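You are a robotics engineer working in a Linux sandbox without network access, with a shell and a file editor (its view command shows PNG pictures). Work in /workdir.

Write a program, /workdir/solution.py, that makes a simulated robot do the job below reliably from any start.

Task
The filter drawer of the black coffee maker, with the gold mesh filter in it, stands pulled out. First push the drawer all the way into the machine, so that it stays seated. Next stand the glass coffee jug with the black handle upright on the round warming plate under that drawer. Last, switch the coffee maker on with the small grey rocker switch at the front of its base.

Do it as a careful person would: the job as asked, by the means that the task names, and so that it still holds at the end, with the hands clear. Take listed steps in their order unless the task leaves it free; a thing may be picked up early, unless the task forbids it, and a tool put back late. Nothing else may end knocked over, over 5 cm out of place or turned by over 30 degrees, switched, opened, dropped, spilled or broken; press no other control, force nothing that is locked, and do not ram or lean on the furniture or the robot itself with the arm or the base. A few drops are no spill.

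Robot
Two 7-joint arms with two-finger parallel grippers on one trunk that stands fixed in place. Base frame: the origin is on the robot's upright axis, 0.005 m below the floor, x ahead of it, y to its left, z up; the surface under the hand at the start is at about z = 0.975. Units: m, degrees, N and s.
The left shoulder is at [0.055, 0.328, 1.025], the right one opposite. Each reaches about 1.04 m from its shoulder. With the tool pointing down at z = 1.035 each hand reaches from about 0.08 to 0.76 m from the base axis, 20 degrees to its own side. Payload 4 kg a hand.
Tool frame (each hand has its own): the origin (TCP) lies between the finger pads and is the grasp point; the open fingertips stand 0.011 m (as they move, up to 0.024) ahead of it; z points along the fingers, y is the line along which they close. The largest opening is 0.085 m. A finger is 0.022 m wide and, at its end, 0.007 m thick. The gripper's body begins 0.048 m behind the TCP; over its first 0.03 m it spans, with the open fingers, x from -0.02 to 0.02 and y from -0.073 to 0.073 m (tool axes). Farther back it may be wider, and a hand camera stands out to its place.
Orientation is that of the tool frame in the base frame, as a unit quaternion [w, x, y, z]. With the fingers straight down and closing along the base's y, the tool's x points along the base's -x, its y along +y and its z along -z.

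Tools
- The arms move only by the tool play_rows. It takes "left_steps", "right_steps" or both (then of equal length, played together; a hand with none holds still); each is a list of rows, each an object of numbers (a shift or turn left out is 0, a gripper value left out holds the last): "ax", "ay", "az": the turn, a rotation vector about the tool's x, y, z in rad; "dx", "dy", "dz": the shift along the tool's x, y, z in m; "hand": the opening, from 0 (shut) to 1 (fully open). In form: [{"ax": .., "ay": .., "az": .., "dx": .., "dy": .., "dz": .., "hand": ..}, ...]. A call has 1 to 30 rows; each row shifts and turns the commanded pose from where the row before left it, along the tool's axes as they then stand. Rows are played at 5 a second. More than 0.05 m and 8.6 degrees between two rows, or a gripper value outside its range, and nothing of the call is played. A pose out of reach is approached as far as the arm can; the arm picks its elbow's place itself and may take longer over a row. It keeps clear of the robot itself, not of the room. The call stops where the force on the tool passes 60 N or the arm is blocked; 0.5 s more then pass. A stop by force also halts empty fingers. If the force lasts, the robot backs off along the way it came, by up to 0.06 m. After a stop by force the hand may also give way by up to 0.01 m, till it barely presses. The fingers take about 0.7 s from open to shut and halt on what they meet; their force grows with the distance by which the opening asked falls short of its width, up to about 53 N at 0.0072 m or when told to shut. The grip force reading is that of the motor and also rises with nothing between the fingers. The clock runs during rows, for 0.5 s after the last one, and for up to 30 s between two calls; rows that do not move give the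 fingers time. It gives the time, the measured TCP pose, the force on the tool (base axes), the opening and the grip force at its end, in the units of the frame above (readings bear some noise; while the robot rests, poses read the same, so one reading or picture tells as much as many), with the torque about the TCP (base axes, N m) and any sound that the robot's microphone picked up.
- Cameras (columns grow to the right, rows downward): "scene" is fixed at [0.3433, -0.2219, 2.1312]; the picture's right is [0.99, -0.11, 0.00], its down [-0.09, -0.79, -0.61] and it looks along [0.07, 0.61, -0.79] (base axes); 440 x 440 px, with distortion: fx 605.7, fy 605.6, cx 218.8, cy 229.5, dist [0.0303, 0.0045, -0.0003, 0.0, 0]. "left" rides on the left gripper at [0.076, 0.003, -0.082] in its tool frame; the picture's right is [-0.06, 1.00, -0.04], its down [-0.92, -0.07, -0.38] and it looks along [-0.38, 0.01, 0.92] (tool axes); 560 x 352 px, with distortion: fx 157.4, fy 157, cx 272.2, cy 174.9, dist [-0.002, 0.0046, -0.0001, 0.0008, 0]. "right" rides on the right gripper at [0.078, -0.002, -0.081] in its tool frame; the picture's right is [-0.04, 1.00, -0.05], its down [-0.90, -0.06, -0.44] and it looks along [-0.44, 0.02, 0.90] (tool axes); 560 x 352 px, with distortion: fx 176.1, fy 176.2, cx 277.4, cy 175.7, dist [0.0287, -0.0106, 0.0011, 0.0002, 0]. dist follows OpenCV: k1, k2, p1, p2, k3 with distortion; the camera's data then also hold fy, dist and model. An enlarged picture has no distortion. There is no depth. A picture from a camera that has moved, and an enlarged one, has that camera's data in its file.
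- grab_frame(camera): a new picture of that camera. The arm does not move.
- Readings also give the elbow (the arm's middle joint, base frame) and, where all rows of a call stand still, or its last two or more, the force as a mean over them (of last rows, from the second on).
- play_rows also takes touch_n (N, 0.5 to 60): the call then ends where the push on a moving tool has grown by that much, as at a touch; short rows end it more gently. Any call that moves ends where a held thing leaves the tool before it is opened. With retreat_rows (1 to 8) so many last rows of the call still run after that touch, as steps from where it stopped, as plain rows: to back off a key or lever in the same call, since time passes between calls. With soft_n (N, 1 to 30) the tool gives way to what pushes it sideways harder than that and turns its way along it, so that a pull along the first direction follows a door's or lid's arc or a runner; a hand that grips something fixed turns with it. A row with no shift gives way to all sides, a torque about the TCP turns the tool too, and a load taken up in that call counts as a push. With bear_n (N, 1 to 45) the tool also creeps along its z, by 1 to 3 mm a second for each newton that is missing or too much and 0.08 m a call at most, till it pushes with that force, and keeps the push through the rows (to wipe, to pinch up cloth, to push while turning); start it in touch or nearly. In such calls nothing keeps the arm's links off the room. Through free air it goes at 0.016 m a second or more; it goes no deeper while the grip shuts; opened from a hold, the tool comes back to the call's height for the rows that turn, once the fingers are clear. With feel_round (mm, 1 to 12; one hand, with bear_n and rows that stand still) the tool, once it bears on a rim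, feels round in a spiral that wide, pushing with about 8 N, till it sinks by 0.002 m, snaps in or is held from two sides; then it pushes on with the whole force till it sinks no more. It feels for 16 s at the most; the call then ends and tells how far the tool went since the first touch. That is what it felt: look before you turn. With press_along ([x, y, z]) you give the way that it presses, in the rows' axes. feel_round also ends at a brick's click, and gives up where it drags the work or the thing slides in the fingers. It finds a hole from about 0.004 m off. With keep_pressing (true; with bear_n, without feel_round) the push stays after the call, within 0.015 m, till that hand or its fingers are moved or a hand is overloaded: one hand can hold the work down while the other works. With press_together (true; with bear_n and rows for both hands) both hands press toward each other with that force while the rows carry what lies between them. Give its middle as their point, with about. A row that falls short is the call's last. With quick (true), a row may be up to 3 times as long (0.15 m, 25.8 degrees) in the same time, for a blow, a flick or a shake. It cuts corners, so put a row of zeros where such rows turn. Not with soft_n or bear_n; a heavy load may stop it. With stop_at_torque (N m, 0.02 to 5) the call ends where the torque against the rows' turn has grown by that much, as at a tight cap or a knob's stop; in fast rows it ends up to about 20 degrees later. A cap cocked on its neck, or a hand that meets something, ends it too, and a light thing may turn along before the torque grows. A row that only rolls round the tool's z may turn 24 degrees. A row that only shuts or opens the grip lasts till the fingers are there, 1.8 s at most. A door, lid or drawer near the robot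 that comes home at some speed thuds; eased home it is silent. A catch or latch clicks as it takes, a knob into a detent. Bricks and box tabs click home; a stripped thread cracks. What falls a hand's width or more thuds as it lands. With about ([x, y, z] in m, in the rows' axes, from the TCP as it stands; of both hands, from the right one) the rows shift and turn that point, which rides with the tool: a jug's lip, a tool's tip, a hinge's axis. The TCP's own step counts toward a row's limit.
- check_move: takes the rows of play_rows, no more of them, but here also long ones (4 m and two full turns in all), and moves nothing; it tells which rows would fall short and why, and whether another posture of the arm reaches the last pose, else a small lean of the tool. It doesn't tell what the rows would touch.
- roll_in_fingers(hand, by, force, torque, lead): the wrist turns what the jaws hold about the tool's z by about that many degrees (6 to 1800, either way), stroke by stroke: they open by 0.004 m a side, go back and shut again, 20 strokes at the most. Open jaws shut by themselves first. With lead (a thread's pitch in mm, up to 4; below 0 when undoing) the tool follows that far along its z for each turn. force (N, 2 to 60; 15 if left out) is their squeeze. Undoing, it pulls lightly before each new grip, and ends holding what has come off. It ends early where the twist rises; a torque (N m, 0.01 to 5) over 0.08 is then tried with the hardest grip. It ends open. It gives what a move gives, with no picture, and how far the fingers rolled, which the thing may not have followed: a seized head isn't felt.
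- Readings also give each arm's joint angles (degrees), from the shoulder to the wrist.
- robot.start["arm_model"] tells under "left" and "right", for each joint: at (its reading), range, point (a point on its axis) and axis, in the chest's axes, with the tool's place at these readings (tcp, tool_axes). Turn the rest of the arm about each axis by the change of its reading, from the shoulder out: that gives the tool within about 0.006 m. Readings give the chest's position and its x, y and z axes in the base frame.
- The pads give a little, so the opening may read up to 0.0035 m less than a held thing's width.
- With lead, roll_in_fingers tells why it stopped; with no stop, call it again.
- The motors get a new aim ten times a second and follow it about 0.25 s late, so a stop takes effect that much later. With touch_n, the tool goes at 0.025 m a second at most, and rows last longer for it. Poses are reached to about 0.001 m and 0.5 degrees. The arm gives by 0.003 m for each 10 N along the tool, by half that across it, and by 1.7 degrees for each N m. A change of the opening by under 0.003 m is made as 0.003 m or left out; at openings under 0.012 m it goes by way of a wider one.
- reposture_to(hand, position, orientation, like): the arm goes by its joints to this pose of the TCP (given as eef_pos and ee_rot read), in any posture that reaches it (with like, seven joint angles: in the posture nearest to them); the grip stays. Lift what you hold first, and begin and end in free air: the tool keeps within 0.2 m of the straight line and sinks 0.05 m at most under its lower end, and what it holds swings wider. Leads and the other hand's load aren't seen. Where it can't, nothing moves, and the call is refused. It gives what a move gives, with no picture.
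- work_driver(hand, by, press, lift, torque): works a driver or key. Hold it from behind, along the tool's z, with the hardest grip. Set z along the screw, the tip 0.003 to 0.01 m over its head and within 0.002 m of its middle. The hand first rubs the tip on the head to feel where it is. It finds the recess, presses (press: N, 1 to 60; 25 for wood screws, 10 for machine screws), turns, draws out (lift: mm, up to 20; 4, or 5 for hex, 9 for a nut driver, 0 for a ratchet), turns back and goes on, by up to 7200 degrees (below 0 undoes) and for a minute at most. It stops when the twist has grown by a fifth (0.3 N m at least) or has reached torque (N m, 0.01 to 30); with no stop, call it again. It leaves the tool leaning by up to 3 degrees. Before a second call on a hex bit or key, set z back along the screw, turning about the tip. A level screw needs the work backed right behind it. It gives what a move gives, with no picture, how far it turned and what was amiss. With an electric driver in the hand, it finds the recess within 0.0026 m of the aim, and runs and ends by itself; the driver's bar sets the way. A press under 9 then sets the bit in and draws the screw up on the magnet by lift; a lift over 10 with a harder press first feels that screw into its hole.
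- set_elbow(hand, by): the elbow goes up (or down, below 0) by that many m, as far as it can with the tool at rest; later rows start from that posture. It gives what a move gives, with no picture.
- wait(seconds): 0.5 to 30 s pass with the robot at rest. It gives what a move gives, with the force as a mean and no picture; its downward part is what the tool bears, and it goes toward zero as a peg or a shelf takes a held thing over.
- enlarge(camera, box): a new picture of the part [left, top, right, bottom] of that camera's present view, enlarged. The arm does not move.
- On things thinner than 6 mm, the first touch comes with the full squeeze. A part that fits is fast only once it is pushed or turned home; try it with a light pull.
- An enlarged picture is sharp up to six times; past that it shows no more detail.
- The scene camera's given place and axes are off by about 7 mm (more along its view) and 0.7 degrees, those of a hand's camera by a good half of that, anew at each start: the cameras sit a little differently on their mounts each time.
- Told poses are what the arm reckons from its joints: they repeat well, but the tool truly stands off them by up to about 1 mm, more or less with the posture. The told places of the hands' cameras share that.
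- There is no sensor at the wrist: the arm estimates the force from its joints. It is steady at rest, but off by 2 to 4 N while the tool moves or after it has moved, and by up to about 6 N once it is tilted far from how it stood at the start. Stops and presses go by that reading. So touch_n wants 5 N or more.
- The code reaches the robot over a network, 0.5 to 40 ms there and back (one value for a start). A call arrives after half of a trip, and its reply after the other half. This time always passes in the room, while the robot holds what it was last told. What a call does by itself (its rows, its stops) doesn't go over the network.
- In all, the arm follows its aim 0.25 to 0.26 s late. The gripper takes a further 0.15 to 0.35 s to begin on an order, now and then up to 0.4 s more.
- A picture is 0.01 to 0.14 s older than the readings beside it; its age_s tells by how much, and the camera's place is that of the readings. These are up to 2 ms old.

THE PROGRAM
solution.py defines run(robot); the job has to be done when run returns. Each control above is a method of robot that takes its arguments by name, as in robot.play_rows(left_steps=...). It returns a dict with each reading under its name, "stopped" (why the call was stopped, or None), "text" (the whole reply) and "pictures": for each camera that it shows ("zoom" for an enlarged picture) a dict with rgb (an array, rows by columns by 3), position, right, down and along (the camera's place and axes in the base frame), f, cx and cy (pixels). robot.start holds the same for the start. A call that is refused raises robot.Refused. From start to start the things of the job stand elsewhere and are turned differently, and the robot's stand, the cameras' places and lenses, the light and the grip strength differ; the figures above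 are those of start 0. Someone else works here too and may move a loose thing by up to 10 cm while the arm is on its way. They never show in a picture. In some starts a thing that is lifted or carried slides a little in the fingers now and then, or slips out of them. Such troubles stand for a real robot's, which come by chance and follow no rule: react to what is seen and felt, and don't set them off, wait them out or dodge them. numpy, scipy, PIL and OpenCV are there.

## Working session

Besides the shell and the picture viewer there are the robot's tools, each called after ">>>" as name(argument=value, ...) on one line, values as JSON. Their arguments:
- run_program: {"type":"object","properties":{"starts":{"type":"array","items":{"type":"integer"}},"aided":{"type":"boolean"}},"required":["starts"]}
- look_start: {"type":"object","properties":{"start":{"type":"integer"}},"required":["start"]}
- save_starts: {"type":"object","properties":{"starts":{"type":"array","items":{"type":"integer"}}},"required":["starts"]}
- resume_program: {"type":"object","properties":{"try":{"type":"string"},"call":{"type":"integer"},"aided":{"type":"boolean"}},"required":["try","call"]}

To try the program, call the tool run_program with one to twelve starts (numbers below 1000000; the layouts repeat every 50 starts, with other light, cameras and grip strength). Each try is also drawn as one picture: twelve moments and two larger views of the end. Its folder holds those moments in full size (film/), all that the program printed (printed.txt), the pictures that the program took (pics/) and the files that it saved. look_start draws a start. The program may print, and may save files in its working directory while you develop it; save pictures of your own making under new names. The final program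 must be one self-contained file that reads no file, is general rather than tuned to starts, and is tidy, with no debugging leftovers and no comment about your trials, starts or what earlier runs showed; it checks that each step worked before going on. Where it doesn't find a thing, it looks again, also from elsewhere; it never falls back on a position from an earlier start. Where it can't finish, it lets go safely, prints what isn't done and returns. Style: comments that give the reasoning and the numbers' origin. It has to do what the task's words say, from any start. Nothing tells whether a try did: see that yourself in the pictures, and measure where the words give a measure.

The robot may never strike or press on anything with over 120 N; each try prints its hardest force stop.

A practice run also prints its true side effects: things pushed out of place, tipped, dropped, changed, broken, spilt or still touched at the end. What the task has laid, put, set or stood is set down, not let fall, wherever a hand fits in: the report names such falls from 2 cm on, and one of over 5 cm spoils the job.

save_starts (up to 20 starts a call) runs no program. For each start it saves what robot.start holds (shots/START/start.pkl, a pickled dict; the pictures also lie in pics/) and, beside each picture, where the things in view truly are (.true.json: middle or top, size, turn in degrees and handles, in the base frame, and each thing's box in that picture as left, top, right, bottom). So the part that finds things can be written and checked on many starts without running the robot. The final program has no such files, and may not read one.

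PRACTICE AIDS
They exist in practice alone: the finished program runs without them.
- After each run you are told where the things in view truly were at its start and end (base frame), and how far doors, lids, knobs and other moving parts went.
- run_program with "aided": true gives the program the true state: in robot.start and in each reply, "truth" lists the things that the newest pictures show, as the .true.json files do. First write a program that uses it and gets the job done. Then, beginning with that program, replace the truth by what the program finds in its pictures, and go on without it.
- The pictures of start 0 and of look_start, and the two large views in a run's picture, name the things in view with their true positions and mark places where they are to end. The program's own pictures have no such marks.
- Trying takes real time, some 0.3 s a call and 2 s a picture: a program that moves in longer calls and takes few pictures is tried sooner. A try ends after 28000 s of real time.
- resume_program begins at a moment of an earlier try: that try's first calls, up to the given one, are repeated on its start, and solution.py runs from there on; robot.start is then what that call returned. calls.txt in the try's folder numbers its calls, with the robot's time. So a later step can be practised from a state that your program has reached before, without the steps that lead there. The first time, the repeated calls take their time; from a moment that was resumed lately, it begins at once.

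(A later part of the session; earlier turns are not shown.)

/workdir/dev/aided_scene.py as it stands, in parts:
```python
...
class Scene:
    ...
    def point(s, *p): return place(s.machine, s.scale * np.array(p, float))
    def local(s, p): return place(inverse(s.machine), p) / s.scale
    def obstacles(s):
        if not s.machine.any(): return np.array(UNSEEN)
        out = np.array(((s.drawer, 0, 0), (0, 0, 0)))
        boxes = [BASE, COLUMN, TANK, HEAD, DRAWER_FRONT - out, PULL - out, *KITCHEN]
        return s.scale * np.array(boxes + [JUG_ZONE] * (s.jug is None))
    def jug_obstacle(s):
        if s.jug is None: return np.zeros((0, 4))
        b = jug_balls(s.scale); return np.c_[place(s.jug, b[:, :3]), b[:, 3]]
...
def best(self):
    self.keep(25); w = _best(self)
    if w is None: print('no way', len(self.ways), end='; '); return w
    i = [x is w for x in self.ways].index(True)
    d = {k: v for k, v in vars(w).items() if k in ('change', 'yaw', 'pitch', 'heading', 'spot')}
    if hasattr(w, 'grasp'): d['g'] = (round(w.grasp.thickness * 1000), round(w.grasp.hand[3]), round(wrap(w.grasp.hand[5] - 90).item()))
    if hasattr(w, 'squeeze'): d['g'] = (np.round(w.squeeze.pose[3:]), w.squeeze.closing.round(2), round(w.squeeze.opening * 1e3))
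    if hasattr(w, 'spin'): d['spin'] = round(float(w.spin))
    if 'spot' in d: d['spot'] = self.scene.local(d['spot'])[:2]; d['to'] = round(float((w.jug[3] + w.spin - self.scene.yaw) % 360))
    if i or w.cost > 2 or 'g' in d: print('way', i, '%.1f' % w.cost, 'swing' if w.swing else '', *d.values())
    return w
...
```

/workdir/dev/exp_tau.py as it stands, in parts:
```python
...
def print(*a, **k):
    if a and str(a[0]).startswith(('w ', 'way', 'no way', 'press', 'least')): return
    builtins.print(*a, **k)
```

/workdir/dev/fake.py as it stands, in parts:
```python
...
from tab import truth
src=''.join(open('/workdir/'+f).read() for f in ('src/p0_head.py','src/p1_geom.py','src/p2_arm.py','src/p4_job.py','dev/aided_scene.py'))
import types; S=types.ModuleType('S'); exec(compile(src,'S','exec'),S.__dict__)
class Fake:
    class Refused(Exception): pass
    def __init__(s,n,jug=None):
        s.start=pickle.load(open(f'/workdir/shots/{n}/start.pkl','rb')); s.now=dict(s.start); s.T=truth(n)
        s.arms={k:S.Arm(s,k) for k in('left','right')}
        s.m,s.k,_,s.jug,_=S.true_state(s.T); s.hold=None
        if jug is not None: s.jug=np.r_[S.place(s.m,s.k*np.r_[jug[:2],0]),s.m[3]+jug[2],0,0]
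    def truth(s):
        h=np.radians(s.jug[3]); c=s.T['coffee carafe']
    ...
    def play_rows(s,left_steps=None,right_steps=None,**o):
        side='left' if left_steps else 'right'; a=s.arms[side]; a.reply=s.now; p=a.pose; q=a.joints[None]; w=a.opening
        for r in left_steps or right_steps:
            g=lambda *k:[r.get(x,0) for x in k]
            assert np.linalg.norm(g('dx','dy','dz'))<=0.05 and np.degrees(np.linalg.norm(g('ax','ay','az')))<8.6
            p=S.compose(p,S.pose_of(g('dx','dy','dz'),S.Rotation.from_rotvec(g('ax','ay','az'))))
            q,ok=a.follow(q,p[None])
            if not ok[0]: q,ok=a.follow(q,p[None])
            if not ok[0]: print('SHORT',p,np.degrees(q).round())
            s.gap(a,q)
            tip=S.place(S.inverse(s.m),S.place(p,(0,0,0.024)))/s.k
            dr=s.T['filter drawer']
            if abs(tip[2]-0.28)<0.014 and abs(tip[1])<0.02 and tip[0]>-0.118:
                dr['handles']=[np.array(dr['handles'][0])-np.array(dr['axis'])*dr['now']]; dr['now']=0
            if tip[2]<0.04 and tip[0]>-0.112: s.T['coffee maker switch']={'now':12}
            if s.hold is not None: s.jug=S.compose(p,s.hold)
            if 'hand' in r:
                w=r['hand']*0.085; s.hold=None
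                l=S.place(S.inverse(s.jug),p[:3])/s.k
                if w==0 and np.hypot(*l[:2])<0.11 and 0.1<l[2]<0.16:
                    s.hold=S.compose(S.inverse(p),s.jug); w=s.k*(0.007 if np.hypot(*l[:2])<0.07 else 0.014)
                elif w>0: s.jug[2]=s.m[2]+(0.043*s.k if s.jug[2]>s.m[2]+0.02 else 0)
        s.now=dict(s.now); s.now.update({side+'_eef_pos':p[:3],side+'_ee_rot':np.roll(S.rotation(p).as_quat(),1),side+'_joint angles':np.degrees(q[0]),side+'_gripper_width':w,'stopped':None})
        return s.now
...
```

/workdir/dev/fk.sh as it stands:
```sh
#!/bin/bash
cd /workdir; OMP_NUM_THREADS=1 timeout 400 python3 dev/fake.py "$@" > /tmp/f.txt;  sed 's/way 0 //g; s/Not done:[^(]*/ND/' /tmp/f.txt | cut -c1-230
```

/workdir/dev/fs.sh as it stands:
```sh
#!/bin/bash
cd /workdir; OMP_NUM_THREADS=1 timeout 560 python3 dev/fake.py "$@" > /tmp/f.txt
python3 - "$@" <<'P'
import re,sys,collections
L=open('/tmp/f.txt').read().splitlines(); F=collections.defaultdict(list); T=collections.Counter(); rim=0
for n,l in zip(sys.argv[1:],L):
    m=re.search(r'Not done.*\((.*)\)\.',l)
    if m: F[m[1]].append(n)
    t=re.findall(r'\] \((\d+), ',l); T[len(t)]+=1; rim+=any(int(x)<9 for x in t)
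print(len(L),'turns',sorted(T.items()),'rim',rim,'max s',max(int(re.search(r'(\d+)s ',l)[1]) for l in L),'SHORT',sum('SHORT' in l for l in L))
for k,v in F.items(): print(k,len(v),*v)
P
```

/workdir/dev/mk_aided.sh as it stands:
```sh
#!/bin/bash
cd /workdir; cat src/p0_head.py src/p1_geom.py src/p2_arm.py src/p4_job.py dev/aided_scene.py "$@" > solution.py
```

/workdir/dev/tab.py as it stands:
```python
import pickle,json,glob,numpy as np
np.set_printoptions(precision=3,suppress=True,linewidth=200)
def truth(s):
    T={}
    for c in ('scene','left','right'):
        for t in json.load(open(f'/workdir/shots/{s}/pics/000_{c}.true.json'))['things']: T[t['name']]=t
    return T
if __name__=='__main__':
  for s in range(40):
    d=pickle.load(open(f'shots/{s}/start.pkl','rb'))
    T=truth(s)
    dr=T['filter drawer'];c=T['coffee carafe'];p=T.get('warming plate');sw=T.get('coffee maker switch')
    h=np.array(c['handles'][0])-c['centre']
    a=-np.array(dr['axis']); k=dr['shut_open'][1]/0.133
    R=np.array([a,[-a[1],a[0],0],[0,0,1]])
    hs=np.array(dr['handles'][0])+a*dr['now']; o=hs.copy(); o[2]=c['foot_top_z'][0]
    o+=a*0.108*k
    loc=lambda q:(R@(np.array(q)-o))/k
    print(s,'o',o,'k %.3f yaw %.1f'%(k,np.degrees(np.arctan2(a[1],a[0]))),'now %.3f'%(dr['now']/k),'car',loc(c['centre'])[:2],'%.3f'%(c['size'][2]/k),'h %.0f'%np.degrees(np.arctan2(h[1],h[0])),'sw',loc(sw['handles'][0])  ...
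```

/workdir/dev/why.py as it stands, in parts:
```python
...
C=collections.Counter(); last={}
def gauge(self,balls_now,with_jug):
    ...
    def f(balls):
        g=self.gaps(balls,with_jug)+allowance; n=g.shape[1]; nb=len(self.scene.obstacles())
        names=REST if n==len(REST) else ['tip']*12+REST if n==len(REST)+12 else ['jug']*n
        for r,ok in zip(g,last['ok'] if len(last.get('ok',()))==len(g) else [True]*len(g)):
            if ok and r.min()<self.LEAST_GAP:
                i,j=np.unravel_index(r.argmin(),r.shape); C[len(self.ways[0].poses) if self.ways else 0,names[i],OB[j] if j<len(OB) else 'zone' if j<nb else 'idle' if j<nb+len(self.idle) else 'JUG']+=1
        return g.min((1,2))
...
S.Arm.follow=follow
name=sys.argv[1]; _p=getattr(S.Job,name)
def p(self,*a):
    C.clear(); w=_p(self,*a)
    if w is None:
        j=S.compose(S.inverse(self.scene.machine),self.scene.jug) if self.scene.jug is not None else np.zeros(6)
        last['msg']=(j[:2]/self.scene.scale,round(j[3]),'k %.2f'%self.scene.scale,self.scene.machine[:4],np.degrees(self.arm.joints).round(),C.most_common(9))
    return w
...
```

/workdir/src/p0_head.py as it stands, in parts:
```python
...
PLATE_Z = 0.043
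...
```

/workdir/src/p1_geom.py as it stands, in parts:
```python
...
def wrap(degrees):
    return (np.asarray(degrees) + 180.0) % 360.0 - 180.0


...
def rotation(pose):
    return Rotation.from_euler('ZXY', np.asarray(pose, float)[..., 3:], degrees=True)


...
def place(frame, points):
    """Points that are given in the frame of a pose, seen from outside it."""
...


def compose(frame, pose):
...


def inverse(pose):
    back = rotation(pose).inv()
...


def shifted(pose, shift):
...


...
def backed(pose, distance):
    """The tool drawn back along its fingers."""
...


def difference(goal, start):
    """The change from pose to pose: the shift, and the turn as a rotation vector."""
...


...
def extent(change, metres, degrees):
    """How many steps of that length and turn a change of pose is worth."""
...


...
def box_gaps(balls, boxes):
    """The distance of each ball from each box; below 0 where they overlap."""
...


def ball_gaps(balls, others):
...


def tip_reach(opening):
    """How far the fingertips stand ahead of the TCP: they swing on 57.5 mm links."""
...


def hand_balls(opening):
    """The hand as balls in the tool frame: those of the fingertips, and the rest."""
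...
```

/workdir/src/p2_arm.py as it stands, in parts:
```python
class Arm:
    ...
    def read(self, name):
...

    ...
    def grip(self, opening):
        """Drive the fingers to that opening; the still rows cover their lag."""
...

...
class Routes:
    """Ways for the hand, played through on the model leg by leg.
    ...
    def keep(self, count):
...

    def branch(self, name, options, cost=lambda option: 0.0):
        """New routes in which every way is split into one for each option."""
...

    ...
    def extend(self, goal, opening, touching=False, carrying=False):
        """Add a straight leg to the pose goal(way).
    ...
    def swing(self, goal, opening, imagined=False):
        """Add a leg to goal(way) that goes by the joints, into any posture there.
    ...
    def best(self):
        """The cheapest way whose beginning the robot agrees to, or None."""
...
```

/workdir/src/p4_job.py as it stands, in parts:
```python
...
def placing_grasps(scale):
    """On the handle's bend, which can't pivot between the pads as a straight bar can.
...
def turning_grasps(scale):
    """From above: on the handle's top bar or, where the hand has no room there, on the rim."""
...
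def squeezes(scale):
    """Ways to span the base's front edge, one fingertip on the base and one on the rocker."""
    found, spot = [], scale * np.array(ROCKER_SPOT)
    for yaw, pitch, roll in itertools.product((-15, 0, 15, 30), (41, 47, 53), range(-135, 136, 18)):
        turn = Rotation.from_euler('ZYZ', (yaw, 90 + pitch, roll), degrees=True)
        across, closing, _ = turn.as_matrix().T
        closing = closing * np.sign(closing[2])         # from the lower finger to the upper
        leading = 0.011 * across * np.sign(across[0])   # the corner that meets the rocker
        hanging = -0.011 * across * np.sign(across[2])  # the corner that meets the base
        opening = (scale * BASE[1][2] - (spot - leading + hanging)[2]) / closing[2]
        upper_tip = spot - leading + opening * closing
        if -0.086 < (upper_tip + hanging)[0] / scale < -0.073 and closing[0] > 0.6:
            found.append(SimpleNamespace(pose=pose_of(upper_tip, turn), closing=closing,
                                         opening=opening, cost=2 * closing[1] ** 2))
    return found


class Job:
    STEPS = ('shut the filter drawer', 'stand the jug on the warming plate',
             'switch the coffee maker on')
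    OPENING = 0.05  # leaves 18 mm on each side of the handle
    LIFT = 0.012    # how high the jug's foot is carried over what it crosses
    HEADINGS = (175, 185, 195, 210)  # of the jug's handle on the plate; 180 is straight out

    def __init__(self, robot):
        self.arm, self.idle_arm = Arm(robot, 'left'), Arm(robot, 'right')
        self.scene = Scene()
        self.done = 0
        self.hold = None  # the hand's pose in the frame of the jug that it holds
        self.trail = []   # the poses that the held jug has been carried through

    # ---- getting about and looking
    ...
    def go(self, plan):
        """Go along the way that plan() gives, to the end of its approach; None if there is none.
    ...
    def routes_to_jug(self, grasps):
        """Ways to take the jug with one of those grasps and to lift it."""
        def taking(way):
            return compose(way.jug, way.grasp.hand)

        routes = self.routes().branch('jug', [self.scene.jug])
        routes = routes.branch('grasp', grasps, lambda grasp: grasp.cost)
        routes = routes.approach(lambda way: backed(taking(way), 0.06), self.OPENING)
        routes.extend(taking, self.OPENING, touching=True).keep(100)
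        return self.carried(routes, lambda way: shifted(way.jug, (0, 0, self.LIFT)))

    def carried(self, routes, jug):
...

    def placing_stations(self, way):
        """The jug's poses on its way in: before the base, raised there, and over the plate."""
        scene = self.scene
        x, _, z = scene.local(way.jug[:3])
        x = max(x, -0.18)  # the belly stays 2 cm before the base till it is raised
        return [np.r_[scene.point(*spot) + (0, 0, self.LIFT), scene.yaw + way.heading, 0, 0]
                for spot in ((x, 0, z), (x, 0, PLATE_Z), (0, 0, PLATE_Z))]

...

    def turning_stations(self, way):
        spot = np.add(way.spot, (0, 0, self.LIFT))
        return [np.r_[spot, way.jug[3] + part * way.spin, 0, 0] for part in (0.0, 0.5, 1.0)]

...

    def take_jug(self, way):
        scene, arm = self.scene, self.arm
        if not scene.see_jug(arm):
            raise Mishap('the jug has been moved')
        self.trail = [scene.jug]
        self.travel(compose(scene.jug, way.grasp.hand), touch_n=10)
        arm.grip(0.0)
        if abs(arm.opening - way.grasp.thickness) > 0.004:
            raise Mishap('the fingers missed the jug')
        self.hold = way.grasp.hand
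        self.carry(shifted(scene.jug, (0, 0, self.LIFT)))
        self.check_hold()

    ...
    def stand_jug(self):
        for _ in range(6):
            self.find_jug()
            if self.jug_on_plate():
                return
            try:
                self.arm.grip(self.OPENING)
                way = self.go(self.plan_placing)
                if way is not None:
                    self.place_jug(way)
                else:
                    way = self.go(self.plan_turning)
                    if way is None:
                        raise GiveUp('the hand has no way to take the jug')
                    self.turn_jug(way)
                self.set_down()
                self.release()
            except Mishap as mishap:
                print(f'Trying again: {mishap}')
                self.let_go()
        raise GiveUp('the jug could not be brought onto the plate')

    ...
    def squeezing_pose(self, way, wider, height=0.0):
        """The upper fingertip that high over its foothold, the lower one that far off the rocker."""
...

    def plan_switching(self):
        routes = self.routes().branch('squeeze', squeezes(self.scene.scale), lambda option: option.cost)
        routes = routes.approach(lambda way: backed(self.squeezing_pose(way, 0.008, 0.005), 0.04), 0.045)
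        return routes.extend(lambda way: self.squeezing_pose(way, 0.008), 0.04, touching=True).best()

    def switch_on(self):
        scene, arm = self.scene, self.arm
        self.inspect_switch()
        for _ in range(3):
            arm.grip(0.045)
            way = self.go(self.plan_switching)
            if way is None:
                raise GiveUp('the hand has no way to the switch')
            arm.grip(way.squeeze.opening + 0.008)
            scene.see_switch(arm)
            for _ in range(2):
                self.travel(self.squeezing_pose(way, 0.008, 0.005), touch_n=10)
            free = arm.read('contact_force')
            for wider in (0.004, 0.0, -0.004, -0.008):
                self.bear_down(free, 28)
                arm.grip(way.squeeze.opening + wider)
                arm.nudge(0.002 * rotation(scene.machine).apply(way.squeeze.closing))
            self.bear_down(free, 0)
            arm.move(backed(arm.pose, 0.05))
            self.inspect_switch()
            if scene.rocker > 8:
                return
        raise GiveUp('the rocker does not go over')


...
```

```bash
cd /workdir && OMP_NUM_THREADS=1 timeout 300 python3 dev/why.py plan_switching 10 12 37
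```

```text
10 [ 0. -0.] -165 k 0.89 [0.694 0.422 0.861 1.718] [-13.   6. -17. 114.  31.  32. 132.] [((3, 'elbow', 'wall'), 351), ((2, 'knuckle', 'PULL'), 337), ((2, 'elbow', 'wall'), 208), ((2, 'wristj', 'wall'), 176), ((2, 'camera', 'wall'), 175), ((3, 'tip', 'JUG'), 109), ((3, 'knuckle', 'JUG'), 78), (('reach', ()), 40), (('reach', (7,)), 35)]
12 [0. 0.] -165 k 0.89 [ 0.693  0.399  0.856 -0.573] [  2.   5.  -2. 116.  28.  29. 135.] [((2, 'knuckle', 'PULL'), 354), ((3, 'elbow', 'wall'), 311), ((2, 'elbow', 'wall'), 242), ((2, 'wristj', 'wall'), 188), ((2, 'camera', 'wall'), 167), ((3, 'tip', 'JUG'), 155), ((3, 'knuckle', 'JUG'), 41), (('reach', (7,)), 40), (('reach', ()), 36)]
37 [ 0. -0.] -165 k 1.00 [  0.976  -0.235   0.977 -39.289] [  5.  51. -52.  28.  58.  80. 149.] [(('reach', (4,)), 81), ((2, 'tip', 'JUG'), 12), (('reach', (7,)), 11), (('reach', (4, 7)), 10), ((3, 'tip', 'JUG'), 9), (('reach', (6,)), 4), ((2, 'knuckle', 'JUG'), 3), (('reach', (6, 7)), 2), ((2, 'elbow', 'potlid'), 1)]
```

```bash
cd /workdir && python3 - <<'E'
s=open('dev/fake.py').read()
s=s.replace("class Fake:","S.Job.bear_down=lambda self,free,force:None\nclass Fake:",1)
open('dev/fake.py','w').write(s)
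s=open('dev/why.py').read()
s=s.replace("C[len(self.ways[0].poses) if self.ways else 0,names[i],","C[names[i],")
s=s.replace("name=sys.argv[1];","""LEGS=[]; _a=S.Routes.add_leg
def add_leg(self,goals,*a):
    C.clear(); r=_a(self,goals,*a); f=sys._getframe(2)
    LEGS.append(f"   {sys._getframe(1).f_code.co_name}@{f.f_code.co_name}:{f.f_lineno} {len(goals)}->{len(r.ways)} "+' '.join(f'{k[0]}/{k[1]}:{v}' for k,v in C.most_common(5))); return r
S.Routes.add_leg=add_leg
name=sys.argv[1];""")
s=s.replace("C.clear(); w=_p(self,*a)","LEGS.clear(); w=_p(self,*a)").replace("C.most_common(9))","S.compose(S.inverse(self.scene.machine),self.arm.pose),'\\n'+'\\n'.join(LEGS))")
open('dev/why.py','w').write(s)
E
OMP_NUM_THREADS=1 timeout 300 python3 dev/why.py plan_switching 10 37; OMP_NUM_THREADS=1 timeout 300 python3 dev/why.py plan_placing 1 20
```

```text
10 [ 0. -0.] -165 k 0.89 [0.694 0.422 0.861 1.718] [-13.   6. -17. 114.  31.  32. 132.] [ -0.16   -0.036   0.174  20.      0.    145.   ] 
   extend@approach:451 102->102 
   extend@approach:455 3->3 
   extend@approach:458 18->12 reach/(7,):4 elbow/wall:2
   swing@approach:461 476->272 elbow/wall:204
   extend@approach:455 3->3 
   extend@approach:458 18->15 elbow/wall:3
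   swing@approach:461 476->374 elbow/wall:102
   extend@approach:463 1394->427 knuckle/PULL:337 elbow/wall:203 wristj/wall:176 camera/wall:175 reach/():34
   extend@approach:463 427->19 tip/JUG:109 knuckle/JUG:78 elbow/wall:45 camera/potlid:22 reach/(7,):11
   extend@plan_switching:878 19->0 knuckle/JUG:9 elbow/wall:5
37 [ 0. -0.] -165 k 1.00 [  0.976  -0.235   0.977 -39.289] [  5.  51. -52.  28.  58.  80. 149.] [ -0.162  -0.057   0.174  35.      0.    145.   ] 
   extend@approach:451 114->76 reach/(4,):38
   extend@approach:455 3->2 reach/(4,):1
   extend@approach:458 12->0 reach/(4,):8 reach/(4, 7):2 reach/(7,):2
   extend@approach:455 3->2 reach/(4,):1
   extend@approach:458 12->6 reach/(6,):4 reach/(6, 7):2
   extend@approach:463 76->10 reach/(4,):33 tip/JUG:12 reach/(7,):9 reach/(4, 7):8 knuckle/JUG:3
   extend@approach:463 10->0 tip/JUG:9 elbow/potlid:1
1 [-0.18  0.01] -150 k 0.89 [0.691 0.522 0.849 4.004] [-13.  18.   9.  88.  -3.  74. -11.] [  -0.224   -0.028    0.177 -150.       0.    -180.   ] 
   extend@approach:451 12->12 
   extend@approach:455 3->3 
   extend@approach:458 18->12 wristj/cabinet:3 wristj/wall:3
   swing@approach:461 56->28 elbow/wall:28
   extend@approach:455 3->3 
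   extend@approach:458 18->18 
   swing@approach:461 56->56 
   extend@approach:463 180->79 reach/(4,):68 elbow/wall:14 wristj/wall:8 reach/():4 reach/(4, 7):3
   extend@approach:463 79->25 reach/(4,):23
   extend@routes_to_jug:705 25->19 
   extend@carried:709 19->19 
   extend@carried:709 76->19 reach/(5,):38 reach/():7 reach/(4, 5):5 elbow/wall:2
   extend@carried:709 19->18 
   extend@carried:709 18->0 knuckle/HEAD:18
20 [-0.22  0.01] -150 k 0.90 [ 0.725  0.437  0.865 -0.573] [14. 16. 34. 91. -9. 76. -8.] [  -0.263   -0.029    0.179 -150.       0.     180.   ] 
   extend@approach:451 12->12 
   extend@approach:455 3->3 
   extend@approach:458 18->12 wristj/wall:3 wristj/cabinet:3
   swing@approach:461 32->8 elbow/wall:24
   extend@approach:455 3->3 
   extend@approach:458 18->18 
   swing@approach:461 56->56 
   extend@approach:463 140->61 elbow/wall:48 reach/(4,):17 reach/(4, 7):6 wristj/wall:5 wristj/idle:2
   extend@approach:463 61->31 reach/(4,):21 reach/(4, 7):2
   extend@routes_to_jug:705 31->12 reach/(4,):4
   extend@carried:709 12->12 
   extend@carried:709 48->15 reach/():18 reach/(4,):8 elbow/wall:1
   extend@carried:709 15->12 reach/(5,):2
   extend@carried:709 12->0 knuckle/HEAD:8 elbow/wall:4
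```

```bash
cd /workdir && cat > /tmp/t.py <<'E'
import sys; sys.path.insert(0,'dev')
from fake import S,np
for k in (0.865,0.93,1.0):
    sq=S.squeezes(k); sc=S.Scene(); sc.machine=np.r_[1e-9,0,0,0,0,0]; sc.scale=k; sc.drawer=0
    print('k',k,len(sq))
    for h in (165,175,185,195,210):
        sc.jug=np.r_[0,0,0.043*k,h,0,0]; best={}
        for s in sq:
            o=s.opening+0.008
            p=S.backed(S.shifted(s.pose,-s.closing*o/2),S.tip_reach(o))
            t,r=S.hand_balls(o); b=np.r_[t,r]; g=1;gw=1
            for back in (0,0.02,0.04):
                bb=np.c_[S.place(S.backed(p,back),b[:,:3]),b[:,3]]
                g=min(g,S.ball_gaps(bb,sc.jug_obstacle()).min()); gw=min(gw,S.box_gaps(bb[12:],sc.obstacles()).min())
            z=S.rotation(p).apply((0,0,1)); yaw=round(np.degrees(np.arctan2(z[1],z[0]))); pit=round(np.degrees(np.arcsin(-z[2])))
            cam=S.rotation(p).apply((1,0,0))
            best.setdefault(yaw,[]).append((round(1e3*min(g,gw)),round(1e3*g),pit,round(s.closing[1],1),'L' if cam[1]>0 else 'R'))
        print('  ',h,*[(y,)+max(v) for y,v in best.items()])
E
OMP_NUM_THREADS=1 python3 /tmp/t.py | sed 's/np.float64//g'
```

```text
k 0.865 34
   165 (-15, -1, -1, 53, (-0.1), 'R') (0, 18, 18, 53, (-0.5), 'R') (15, 21, 24, 41, (-0.3), 'L') (30, 7, 7, 47, (-0.1), 'L')
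   175 (-15, -12, -3, 53, (0.3), 'R') (0, 11, 11, 53, (-0.5), 'R') (15, 21, 21, 41, (-0.6), 'L') (30, -9, -9, 47, (-0.1), 'R')
   185 (-15, -12, 11, 53, (0.3), 'R') (0, 11, 11, 53, (0.5), 'R') (15, 15, 15, 41, (-0.6), 'L') (30, -17, -17, 53, (0.3), 'R')
   195 (-15, -7, -7, 53, (-0.1), 'R') (0, 16, 16, 53, (0.5), 'R') (15, 0, 0, 41, (-0.6), 'R') (30, -5, -5, 53, (0.3), 'R')
   210 (-15, 13, 17, 53, (-0.1), 'R') (0, 15, 15, 53, (0.2), 'R') (15, 16, 16, 53, (0.1), 'R') (30, 17, 17, 53, (0.3), 'L')
k 0.93 38
   165 (-15, -1, -1, 53, (-0.1), 'R') (0, 19, 19, 53, (-0.5), 'R') (15, 22, 27, 41, (-0.3), 'L') (30, 8, 8, 47, (-0.1), 'R')
   175 (-15, -4, -4, 53, (0.3), 'R') (0, 12, 12, 53, (-0.5), 'R') (15, 20, 20, 41, (-0.6), 'L') (30, -9, -9, 47, (-0.1), 'R')
   185 (-15, -4, 13, 53, (0.3), 'R') (0, 12, 12, 53, (0.5), 'R') (15, 16, 16, 47, (-0.5), 'R') (30, -19, -19, 53, (0.3), 'R')
   195 (-15, -4, 11, 53, (0.3), 'R') (0, 14, 14, 53, (0.5), 'R') (15, -1, -1, 53, (0.1), 'R') (30, -5, -5, 53, (0.3), 'R')
   210 (-15, 18, 18, 53, (-0.1), 'R') (0, 16, 16, 53, (0.2), 'R') (15, 17, 17, 53, (0.1), 'R') (30, 18, 18, 53, (0.3), 'R')
k 1.0 38
   165 (-15, 0, 0, 53, (-0.1), 'R') (0, 18, 18, 53, (-0.5), 'R') (15, 24, 30, 41, (-0.3), 'L') (30, 10, 10, 47, (-0.1), 'R')
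   175 (-15, -4, -4, 53, (0.3), 'R') (0, 13, 13, 53, (-0.5), 'R') (15, 23, 27, 41, (-0.6), 'R') (30, -9, -9, 47, (-0.1), 'R')
   185 (-15, 4, 14, 53, (0.3), 'R') (0, 13, 13, 53, (0.5), 'R') (15, 15, 15, 41, (-0.6), 'R') (30, -19, -19, 53, (0.3), 'R')
   195 (-15, 4, 12, 53, (0.3), 'R') (0, 16, 16, 53, (0.2), 'R') (15, 0, 0, 53, (0.1), 'R') (30, -4, -4, 53, (0.3), 'R')
   210 (-15, 20, 20, 53, (-0.1), 'R') (0, 18, 18, 53, (0.2), 'R') (15, 19, 19, 53, (0.1), 'R') (30, 20, 20, 53, (0.3), 'R')
```

```bash
cd /workdir && python3 - <<'E'
s=open('src/p4_job.py').read()
a=s.index("    def placing_stations(self, way):"); b=s.index("    def turning_stations(self, way):")
s=s[:a]+'''    def lifted_jug(self, spot, heading):
        return np.r_[self.scene.point(*spot) + (0, 0, self.LIFT), self.scene.yaw + heading, 0, 0]

    def placing_stations(self, way):
        """The jug's poses on its way in: low before the base, raised there, and over the plate."""
        x, y, z = self.scene.local(way.jug[:3])
        # At -0.18 the belly is still 2 cm before the base.
        return [self.lifted_jug((max(x, -0.22), np.clip(y, -0.05, 0.01), z), way.entry),
                self.lifted_jug((max(x, -0.18), 0, PLATE_Z), way.entry),
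                self.lifted_jug((0, 0, PLATE_Z), way.heading)]

    def plan_placing(self):
        routes = self.routes_to_jug(placing_grasps(self.scene.scale)).branch('entry', self.ENTRIES)
        routes = routes.branch('heading', self.HEADINGS, self.HEADINGS.get)
        for i in range(3):
            self.carried(routes, lambda way: self.placing_stations(way)[i])
        return routes.best()

    def staging_poses(self):
        """Lifted poses from which the jug could be put in, and what that would cost.

        They are found backward: by taking the jug off the plate in thought.
        """
        routes = self.routes().branch('heading', self.HEADINGS, self.HEADINGS.get)
        routes = routes.branch('grasp', placing_grasps(self.scene.scale), lambda grasp: grasp.cost)
        routes = routes.swing(
            lambda way: compose(self.lifted_jug((0, 0, PLATE_Z), way.heading), way.grasp.hand),
            self.OPENING, imagined=True).keep(40).branch('entry', self.ENTRIES)
        self.carried(routes, lambda way: self.lifted_jug((-0.18, 0, PLATE_Z), way.entry)).keep(60)
        routes = routes.branch('spot', list(itertools.product(
            (-0.18, -0.22, -0.27, -0.33), (-0.05, -0.02, 0.01), (0.0,))))
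        for way in routes.ways:
            way.jug = shifted(self.lifted_jug(way.spot, way.entry), (0, 0, -self.LIFT))
        self.carried(routes, lambda way: self.placing_stations(way)[0])
        self.carried(routes, lambda way: shifted(way.jug, (0, 0, self.LIFT)))
        routes.extend(lambda way: backed(way.poses[-1], 0.07), self.OPENING, carrying=True)
        costs = {}
        for way in routes.keep(None).ways:
            costs.setdefault(tuple(way.jug), way.cost)
        return costs

'''+s[b:]
s=s.replace("    HEADINGS = (175, 185, 195, 210)  # of the jug's handle on the plate; 180 is straight out\n",
"""    # Headings of the jug's handle, where 180 is straight out: before the base, and on the
    # plate with their costs. Around 195 the handle hangs over the hand's way to the switch.
    ENTRIES = (180, 195, 210, 225)
    HEADINGS = {172: 0.3, 183: 0.3, 195: 3.0, 210: 0.0}
""")
s=s.replace("itertools.product((-15, 0, 15, 30), (41, 47, 53), range(-135, 136, 18))","itertools.product(range(-15, 46, 10), (41, 47, 53), range(-135, 136, 18))")
s=s.replace("backed(self.squeezing_pose(way, 0.008, 0.005), 0.04), 0.045)","backed(self.squeezing_pose(way, 0.008, 0.005), 0.07), 0.04)").replace("arm.grip(0.045)","arm.grip(0.04)")
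open('src/p4_job.py','w').write(s)
E
time timeout 570 dev/fs.sh $(seq 0 39); grep -oE "[0-9]+s -?[0-9.]+ \[[0-9, ]+\]" /tmp/f.txt | awk '{print NR-1, $2,$3,$4}' | sort -k2 -n | head -5
```

```text
40 turns [(0, 2), (1, 33), (2, 5)] rim 15 max s 12 SHORT 0
the hand has no way to the switch 5 1 16 19 24 32
the hand has no way to take the jug 1 12
14 -0.021 [23, 0]
29 -0.021 [23, 0]
17 -0.014 [23, 0]
21 -0.007 [8, 5]
5 -0.004 [23, 0]
real	3m4.067s
user	5m46.243s
sys	0m15.202s
```

```bash
cd /workdir && OMP_NUM_THREADS=1 timeout 300 python3 dev/why.py plan_switching 1 16 19 24;  OMP_NUM_THREADS=1 timeout 300 python3 dev/why.py plan_turning 12
```

```text
1 [ 0. -0.] -165 k 0.89 [0.691 0.522 0.849 4.004] [-41.  10. -32. 115.  32.  25. 142.] [ -0.161  -0.039   0.165  20.      0.    145.   ] 
   extend@approach:451 204->204 
   extend@approach:455 3->3 
   extend@approach:458 18->12 elbow/wall:5 reach/():1
   swing@approach:461 945->469 elbow/wall:476
   extend@approach:455 3->3 
   extend@approach:458 18->13 reach/(7,):5
   swing@approach:461 952->952 
   extend@approach:463 3046->1622 elbow/wall:438 wristj/wall:327 camera/wall:295 knuckle/PULL:107 reach/():52
   extend@approach:463 1622->642 tip/JUG:268 camera/potlid:121 elbow/idle:102 reach/():59 reach/(7,):37
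   extend@plan_switching:882 642->0 knuckle/JUG:448 elbow/wall:27 reach/(7,):21 reach/(1, 7):3 elbow/idle:3
16 [0. 0.] -165 k 0.89 [0.671 0.499 0.863 2.862] [-42.   5. -34. 117.  24.  27. 147.] [ -0.159  -0.042   0.167  20.     -0.    145.   ] 
   extend@approach:451 204->204 
   extend@approach:455 3->3 
   extend@approach:458 18->12 reach/(7,):4 elbow/wall:2
   swing@approach:461 947->573 elbow/wall:374
   extend@approach:455 3->3 
   extend@approach:458 18->14 reach/(7,):3 elbow/wall:1
   swing@approach:461 952->816 elbow/wall:136
   extend@approach:463 2982->1668 elbow/wall:436 wristj/wall:316 camera/wall:300 knuckle/PULL:120 reach/(7,):46
   extend@approach:463 1668->686 tip/JUG:314 camera/potlid:166 reach/():70 reach/(7,):57 elbow/idle:33
   extend@plan_switching:882 686->0 knuckle/JUG:525 reach/(7,):35 elbow/wall:11 elbow/idle:7 reach/(1, 7):5
19 [-0.  0.] -165 k 0.87 [0.703 0.541 0.836 4.574] [-50.  15. -43. 113.  42.  27. 134.] [ -0.16   -0.037   0.168  20.     -0.    145.   ] 
   extend@approach:451 204->204 
   extend@approach:455 3->3 
   extend@approach:458 18->12 elbow/wall:6
   swing@approach:461 942->534 elbow/wall:408
   extend@approach:455 3->3 
   extend@approach:458 18->15 elbow/wall:3
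   swing@approach:461 952->952 
   extend@approach:463 3176->1699 elbow/wall:483 wristj/wall:315 camera/wall:310 knuckle/PULL:135 module/wall:43
   extend@approach:463 1699->691 tip/JUG:348 camera/potlid:159 reach/():46 reach/(7,):44 plug/potlid:34
   extend@plan_switching:882 691->0 knuckle/JUG:503 elbow/wall:33 reach/(1, 7):14 reach/(3, 7):10 reach/(7,):7
24 [ 0. -0.] -165 k 0.89 [ 0.68   0.44   0.864 -0.573] [-60.   8. -63. 116.  37.  31. 134.] [ -0.163  -0.039   0.169  20.     -0.    145.   ] 
   extend@approach:451 204->204 
   extend@approach:455 3->3 
   extend@approach:458 18->10 elbow/wall:5 reach/(7,):3
   swing@approach:461 950->610 elbow/wall:340
   extend@approach:455 3->3 
   extend@approach:458 18->14 reach/(7,):2 elbow/wall:2
   swing@approach:461 952->816 elbow/wall:136
   extend@approach:463 3056->1691 elbow/wall:434 wristj/wall:348 camera/wall:323 knuckle/PULL:129 reach/():51
   extend@approach:463 1691->699 tip/JUG:323 camera/potlid:179 reach/(7,):48 elbow/idle:35 reach/():16
   extend@plan_switching:882 699->0 knuckle/JUG:538 reach/(7,):32 elbow/wall:12 elbow/idle:11 reach/(1, 7):6
12 [-0.351  0.012] -65 k 0.89 [ 0.693  0.399  0.856 -0.573] [ 21.   2.  29.  85.   1.  88. 163.] [ -0.278  -0.027   0.297  25.      0.    175.   ] 
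   swing@staging_poses:739 195->195 
   extend@carried:712 160->16 elbow/wall:76 camera/potlid:21 reach/():3 wristj/wall:2 reach/(4,):2
   extend@carried:712 192->78 reach/(4,):39 knuckle/potlid:36 camera/potlid:12 elbow/wall:3 reach/():1
   extend@carried:712 78->44 reach/(4,):33 reach/(1, 4):1
   extend@staging_poses:749 44->42 elbow/wall:1
   extend@approach:451 156->156 
   extend@approach:455 3->3 
   extend@approach:458 18->12 elbow/wall:6
   swing@approach:461 712->404 elbow/wall:308
   extend@approach:455 3->3 
   extend@approach:458 18->15 elbow/wall:3
   swing@approach:461 720->624 elbow/wall:96
   extend@approach:463 2212->742 wristj/wall:487 elbow/wall:341 camera/wall:128 fore/idle:101 wristj/cabinet:100
   extend@approach:463 742->730 elbow/wall:8 elbow/idle:4
   extend@routes_to_jug:708 730->687 knuckle/wall:17 elbow/idle:14 elbow/wall:12
   extend@carried:712 100->100 
   extend@carried:712 500->0 wristj/cabinet:268 wristj/cabhandle:129 elbow/idle:103
```

```bash
cd /workdir && python3 - <<'E'
s=open('src/p4_job.py').read()
a=s.index("    def turning_stations(self, way):"); b=s.index("    def take_jug(self, way):")
s=s[:a]+'''    def turning_stations(self, way):
        """The jug's poses: where it has room to turn, half turned, turned, and over its goal."""
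        pivot = self.lifted_jug(way.pivot, 0)[:3]
        spin, spot = way.turn
        return [np.r_[position, way.jug[3] + part * spin, 0, 0] for position, part in
                ((pivot, 0.0), (pivot, 0.5), (pivot, 1.0), (pivot if spot is None else spot, 1.0))]

    def plan_turning(self):
        """Stand the jug where it can be put in from; failing that, turn it part of the way."""
        jug, stagings = self.scene.jug, self.staging_poses()
        routes = self.routes_to_jug(turning_grasps(self.scene.scale)).branch('turn', [(0.0, None)])
        routes = routes.branch('pivot', ((-0.27, -0.05, 0), (-0.27, 0, 0), (-0.35, -0.03, 0), (-0.2, -0.03, 0)))
        self.carried(routes, lambda way: self.turning_stations(way)[0]).keep(300)
        for rest in (0, 50, 110):
            turns = {}
            for staging, cost in stagings.items():
                short = wrap(staging[3] - jug[3])
                for whole in (short, short - np.copysign(360, short)):
                    if abs(whole) >= 1.3 * rest:
                        spin = whole - np.copysign(rest, whole)
                        turns.setdefault((spin, None if rest else staging[:3]), 2 * cost)
            turned = routes.branch('turn', turns, turns.get)
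            for i in (1, 2, 3):
                self.carried(turned, lambda way: self.turning_stations(way)[i])
            way = turned.extend(lambda way: backed(way.poses[-1], 0.05), self.OPENING, carrying=True).best()
            if way is not None:
                return way
        return None

'''+s[b:]
s=s.replace('''        costs = {}
        for way in routes.keep(None).ways:
            costs.setdefault(tuple(way.jug), way.cost)
        return costs
''','''        best = {}
        for way in routes.keep(None).ways:
            if all(extent(difference(way.jug, jug), 0.015, 10) > 1 for jug in self.dead_ends):
                best.setdefault(way.entry, way)
        return {tuple(shifted(way.jug, (0, 0, self.LIFT))): way.cost for way in best.values()}
''')
s=s.replace('''                else:
                    way = self.go(self.plan_turning)''','''                else:
                    self.dead_ends.append(self.scene.jug)
                    way = self.go(self.plan_turning)''')
s=s.replace("        self.trail = []   # the","        self.dead_ends = []  # poses of the jug from which there was no way onto the plate\n        self.trail = []   # the")
s=s.replace("HEADINGS = {172: 0.3, 183: 0.3, 195: 3.0, 210: 0.0}","HEADINGS = {172: 0.3, 180: 0.3, 187: 1.0, 195: 4.0, 203: 1.0, 210: 0.0}")
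s=s.replace("touching=True).keep(100)","touching=True).keep(200)")
s=s.replace("itertools.product(range(-15, 46, 10), (41, 47, 53), range(-135, 136, 18))","itertools.product(range(-16, 49, 8), (41, 47, 53, 59, 65), range(-135, 136, 15))")
open('src/p4_job.py','w').write(s)
E
sed -i 's/for h in (165,175,185,195,210)/for h in (172,180,187,195,203,210)/; s/for k in (0.865,0.93,1.0)/for k in (0.865,)/' /tmp/t.py;  OMP_NUM_THREADS=1 python3 /tmp/t.py | sed 's/np.float64//g'
time timeout 500 dev/fs.sh 1 16 19 24 32 12 10 20 36 37 14 29 17
```

```text
k 0.865 184
   172 (-16, -7, -7, 65, (-0.5), 'R') (-8, 5, 5, 59, (-0.4), 'R') (0, 17, 17, 53, (-0.5), 'L') (8, 21, 22, 47, (-0.6), 'R') (16, 21, 21, 41, (-0.3), 'L') (24, -3, -3, 47, (-0.2), 'R') (32, 2, 2, 41, (-0.1), 'L') (40, 10, 10, 41, (-0.2), 'L') (48, 8, 8, 47, (-0.1), 'L')
   180 (-16, -12, -12, 65, (-0.5), 'R') (-8, 7, 7, 53, (0.4), 'R') (0, 6, 6, 53, (0.5), 'R') (8, 19, 19, 47, (-0.6), 'R') (16, 21, 21, 41, (-0.6), 'L') (24, -16, -16, 47, (-0.2), 'R') (32, -10, -10, 41, (-0.1), 'R') (40, -2, -2, 41, (-0.2), 'L') (48, -2, -2, 41, (-0.1), 'L')
   187 (-16, -12, -12, 47, (0.1), 'R') (-8, 10, 15, 53, (0.4), 'R') (0, 17, 17, 53, (0.5), 'R') (8, 12, 12, 47, (-0.6), 'R') (16, 12, 12, 41, (-0.6), 'L') (24, -8, -8, 59, (0.3), 'R') (32, -9, -9, 59, (0.5), 'R') (40, -11, -11, 59, (0.6), 'R') (48, -13, -13, 47, (-0.1), 'L')
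   195 (-16, 0, 0, 47, (0.1), 'R') (-8, 14, 14, 53, (0.1), 'R') (0, 17, 17, 53, (0.3), 'R') (8, 10, 10, 59, (0.4), 'R') (16, 6, 6, 59, (0.2), 'R') (24, 5, 5, 53, (0.3), 'R') (32, 3, 3, 53, (0.4), 'R') (40, -2, -2, 59, (0.6), 'R') (48, -14, -14, 59, (0.4), 'R')
   203 (-16, 9, 9, 53, (0.0), 'R') (-8, 13, 13, 53, (0.1), 'R') (0, 16, 16, 53, (0.3), 'R') (8, 18, 18, 53, (0.1), 'R') (16, 19, 19, 53, (0.2), 'R') (24, 17, 17, 53, (0.3), 'R') (32, 16, 16, 53, (0.4), 'R') (40, 0, 0, 59, (0.3), 'R') (48, -4, -4, 53, (0.4), 'R')
   210 (-16, 9, 15, 53, (0.0), 'R') (-8, 12, 12, 53, (0.1), 'R') (0, 15, 15, 53, (0.3), 'R') (8, 17, 17, 53, (0.1), 'R') (16, 21, 21, 47, (-0.1), 'R') (24, 20, 20, 53, (0.3), 'R') (32, 19, 21, 53, (0.4), 'R') (40, 10, 10, 53, (0.3), 'L') (48, 6, 6, 53, (0.4), 'L')
13 turns [(0, 13)] rim 0 max s 19 SHORT 0
the rocker does not go over 1 37S:516: RuntimeWarning: divide by zero encountered in scalar divide
S:517: RuntimeWarning: invalid value encountered in multiply
S:516: RuntimeWarning: divide by zero encountered in scalar divide
S:517: RuntimeWarning: invalid value encountered in multiply
S:516: RuntimeWarning: divide by zero encountered in scalar divide
S:517: RuntimeWarning: invalid value encountered in multiply

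real	1m40.886s
user	2m45.527s
sys	0m16.875s
```

```bash
cd /workdir && grep -n "def squeezes" -A16 src/p4_job.py && sed 's/way 0 //g; s/Not done:[^(]*/ND/' /tmp/f.txt | cut -c1-300
```

```text
34:def squeezes(scale):
35-    """Ways to span the base's front edge, one fingertip on the base and one on the rocker."""
36-    found, spot = [], scale * np.array(ROCKER_SPOT)
37-    for yaw, pitch, roll in itertools.product(range(-16, 49, 8), (41, 47, 53, 59, 65), range(-135, 136, 15)):
38-        turn = Rotation.from_euler('ZYZ', (yaw, 90 + pitch, roll), degrees=True)
39-        across, closing, _ = turn.as_matrix().T
40-        closing = closing * np.sign(closing[2])         # from the lower finger to the upper
41-        leading = 0.011 * across * np.sign(across[0])   # the corner that meets the rocker
42-        hanging = -0.011 * across * np.sign(across[2])  # the corner that meets the base
43-        opening = (scale * BASE[1][2] - (spot - leading + hanging)[2]) / closing[2]
44-        upper_tip = spot - leading + opening * closing
45-        if -0.086 < (upper_tip + hanging)[0] / scale < -0.073 and closing[0] > 0.6:
46-            found.append(SimpleNamespace(pose=pose_of(upper_tip, turn), closing=closing,
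47-                                         opening=opening, cost=2 * closing[1] ** 2))
48-    return found
49-
50-
== 1 jug [-0.248 -0.072] -169  14s 0.011 [18, 0] - 4.6 swing (12, 0, 90) | 5.8 swing 187 (12, 180, 45) | 3.0 swing (array([ 126.,  -31., -159.]), array([0.69, 0.5 , 0.52]), 36) | 
== 16 jug [-0.386  0.026] -66  13s 0.01 [23, 0] - 2.7  (12, 0, 90) | 7.3 swing 187 (12, 180, 45) | 3.0 swing (array([ 126.,  -31., -159.]), array([0.69, 0.5 , 0.52]), 36) | 
== 19 jug [-0.218 -0.01 ] 116  16s 0.02 [8, 5] - - 5.9  (6, 180, 90) | - 4.0 swing (12, 180, 90) | 3.1  180 (12, 180, 45) | 1.2  (array([ 44., -29., 147.]), array([ 0.61, -0.63,  0.48]), 47) | 
== 24 jug [-0.273 -0.032] -100  13s 0.02 [8, 5] 2.0 swing | - 3.6 swing (12, 0, 90) | 5.5 swing 187 (12, 180, 45) | 2.9  (array([ 115.,  -30., -171.]), array([0.78, 0.37, 0.5 ]), 31) | 
== 32 jug [-0.312 -0.002] -39  14s 0.01 [18, 0] - 4.2  (13, 0, 90) | 5.2  180 (13, 180, 45) | 2.9 swing (array([-136.,   29., -147.]), array([ 0.61, -0.63,  0.48]), 48) | 
== 12 jug [-0.351  0.012] -65  15s 0.009 [23, 0] - - 2.7  (12, 180, 90) | 4.4  203 (12, 180, 39) | 1.9  (array([122., -37., 180.]), array([0.68, 0.42, 0.6 ]), 21) | 
== 10 jug [-0.167  0.022] -104  14s 0.006 [17, 0] - 10.2 swing (6, 180, 65) | 3.9  187 (12, 180, 45) | 2.9 swing (array([ 126.,  -31., -159.]), array([0.69, 0.5 , 0.52]), 37) | 
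== 20 jug [-0.222 -0.062] 116  16s 0.01 [18, 0] - 4.8 swing (13, 0, 90) | 4.0 swing 203 (13, 180, 39) | 1.3  (array([122., -37., 180.]), array([0.68, 0.42, 0.6 ]), 21) | 
== 36 jug [-0.353 -0.028] -56  15s 0.015 [8, 5] - 2.3  (13, 0, 90) | 4.0 swing 203 (13, 180, 39) | 1.4  (array([114., -37., 180.]), array([0.73, 0.32, 0.6 ]), 21) | 
== 37 jug [-0.349  0.013] -106  4s -0.002 [18, 0] 3.1 swing | 2.7  (0.0, 15, -24) | - - 4.1  (14, 180, 70) | 2.4  210 (14, 180, 30) | 1.5  (array([ -99.,   41., -150.]), array([ 0.75, -0.12,  0.65]), 21) | 1.6  (array([ -99.,   41., -150.]), array([ 0.75, -0.12,  0.65]), 21) | 1.6  (array([ -99.,   
== 14 jug [-0.242  0.014] 21  19s 0.009 [17, 0] - - 6.5 swing (12, 0, 70) | - 2.2  (12, 0, 90) | 4.1 swing 203 (12, 180, 39) | 1.4  (array([122., -37., 180.]), array([0.68, 0.42, 0.6 ]), 20) | 
== 29 jug [-0.241  0.012] -35  13s -0.021 [23, 0] - - 7.5  (6, 420, 90) | 5.1 swing 180 (13, 180, 45) | 3.4 swing (array([-118.,   31., -159.]), array([ 0.75, -0.4 ,  0.52]), 37) | 
== 17 jug [-0.2   -0.028] 73  18s -0.014 [23, 0] - - - 5.3  (6, 0, 90) | - 2.2  (13, 0, 90) | 4.0 swing 203 (13, 180, 39) | 1.6  (array([122., -37., 180.]), array([0.68, 0.42, 0.6 ]), 21) | 
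```

```bash
cd /workdir && python3 - <<'E'
s=open('src/p4_job.py').read()
s=s.replace("""    for yaw, pitch, roll in itertools.product(range(-16, 49, 8), (41, 47, 53, 59, 65), range(-135, 136, 15)):
""","""    rolls = np.outer((-1, 1), range(45, 136, 15)).ravel()
    for yaw, pitch, roll in itertools.product(range(-8, 41, 8), (41, 47, 53, 59), rolls):
""")
open('src/p4_job.py','w').write(s)
s=open('dev/aided_scene.py').read()
s=s.replace("if k in ('change', 'yaw', 'pitch', 'heading', 'spot')}","if k in ('change', 'yaw', 'pitch', 'entry', 'heading')}\n    if hasattr(w, 'turn'): d['spot'] = w.turn[1] or self.scene.point(*w.pivot); w.spin = w.turn[0]")
open('dev/aided_scene.py','w').write(s)
s=open('dev/fake.py').read()
s=s.replace("if tip[2]<0.04 and tip[0]>-0.112","if tip[2]<0.048 and tip[0]>-0.112")
open('dev/fake.py','w').write(s)
E
dev/mk_aided.sh; time timeout 570 dev/fs.sh $(seq 37 79)
```

```text
43 turns [(0, 5), (1, 30), (2, 8)] rim 15 max s 19 SHORT 0
the hand has no way to take the jug 1 77
real	4m57.501s
user	8m58.219s
sys	0m41.886s
```

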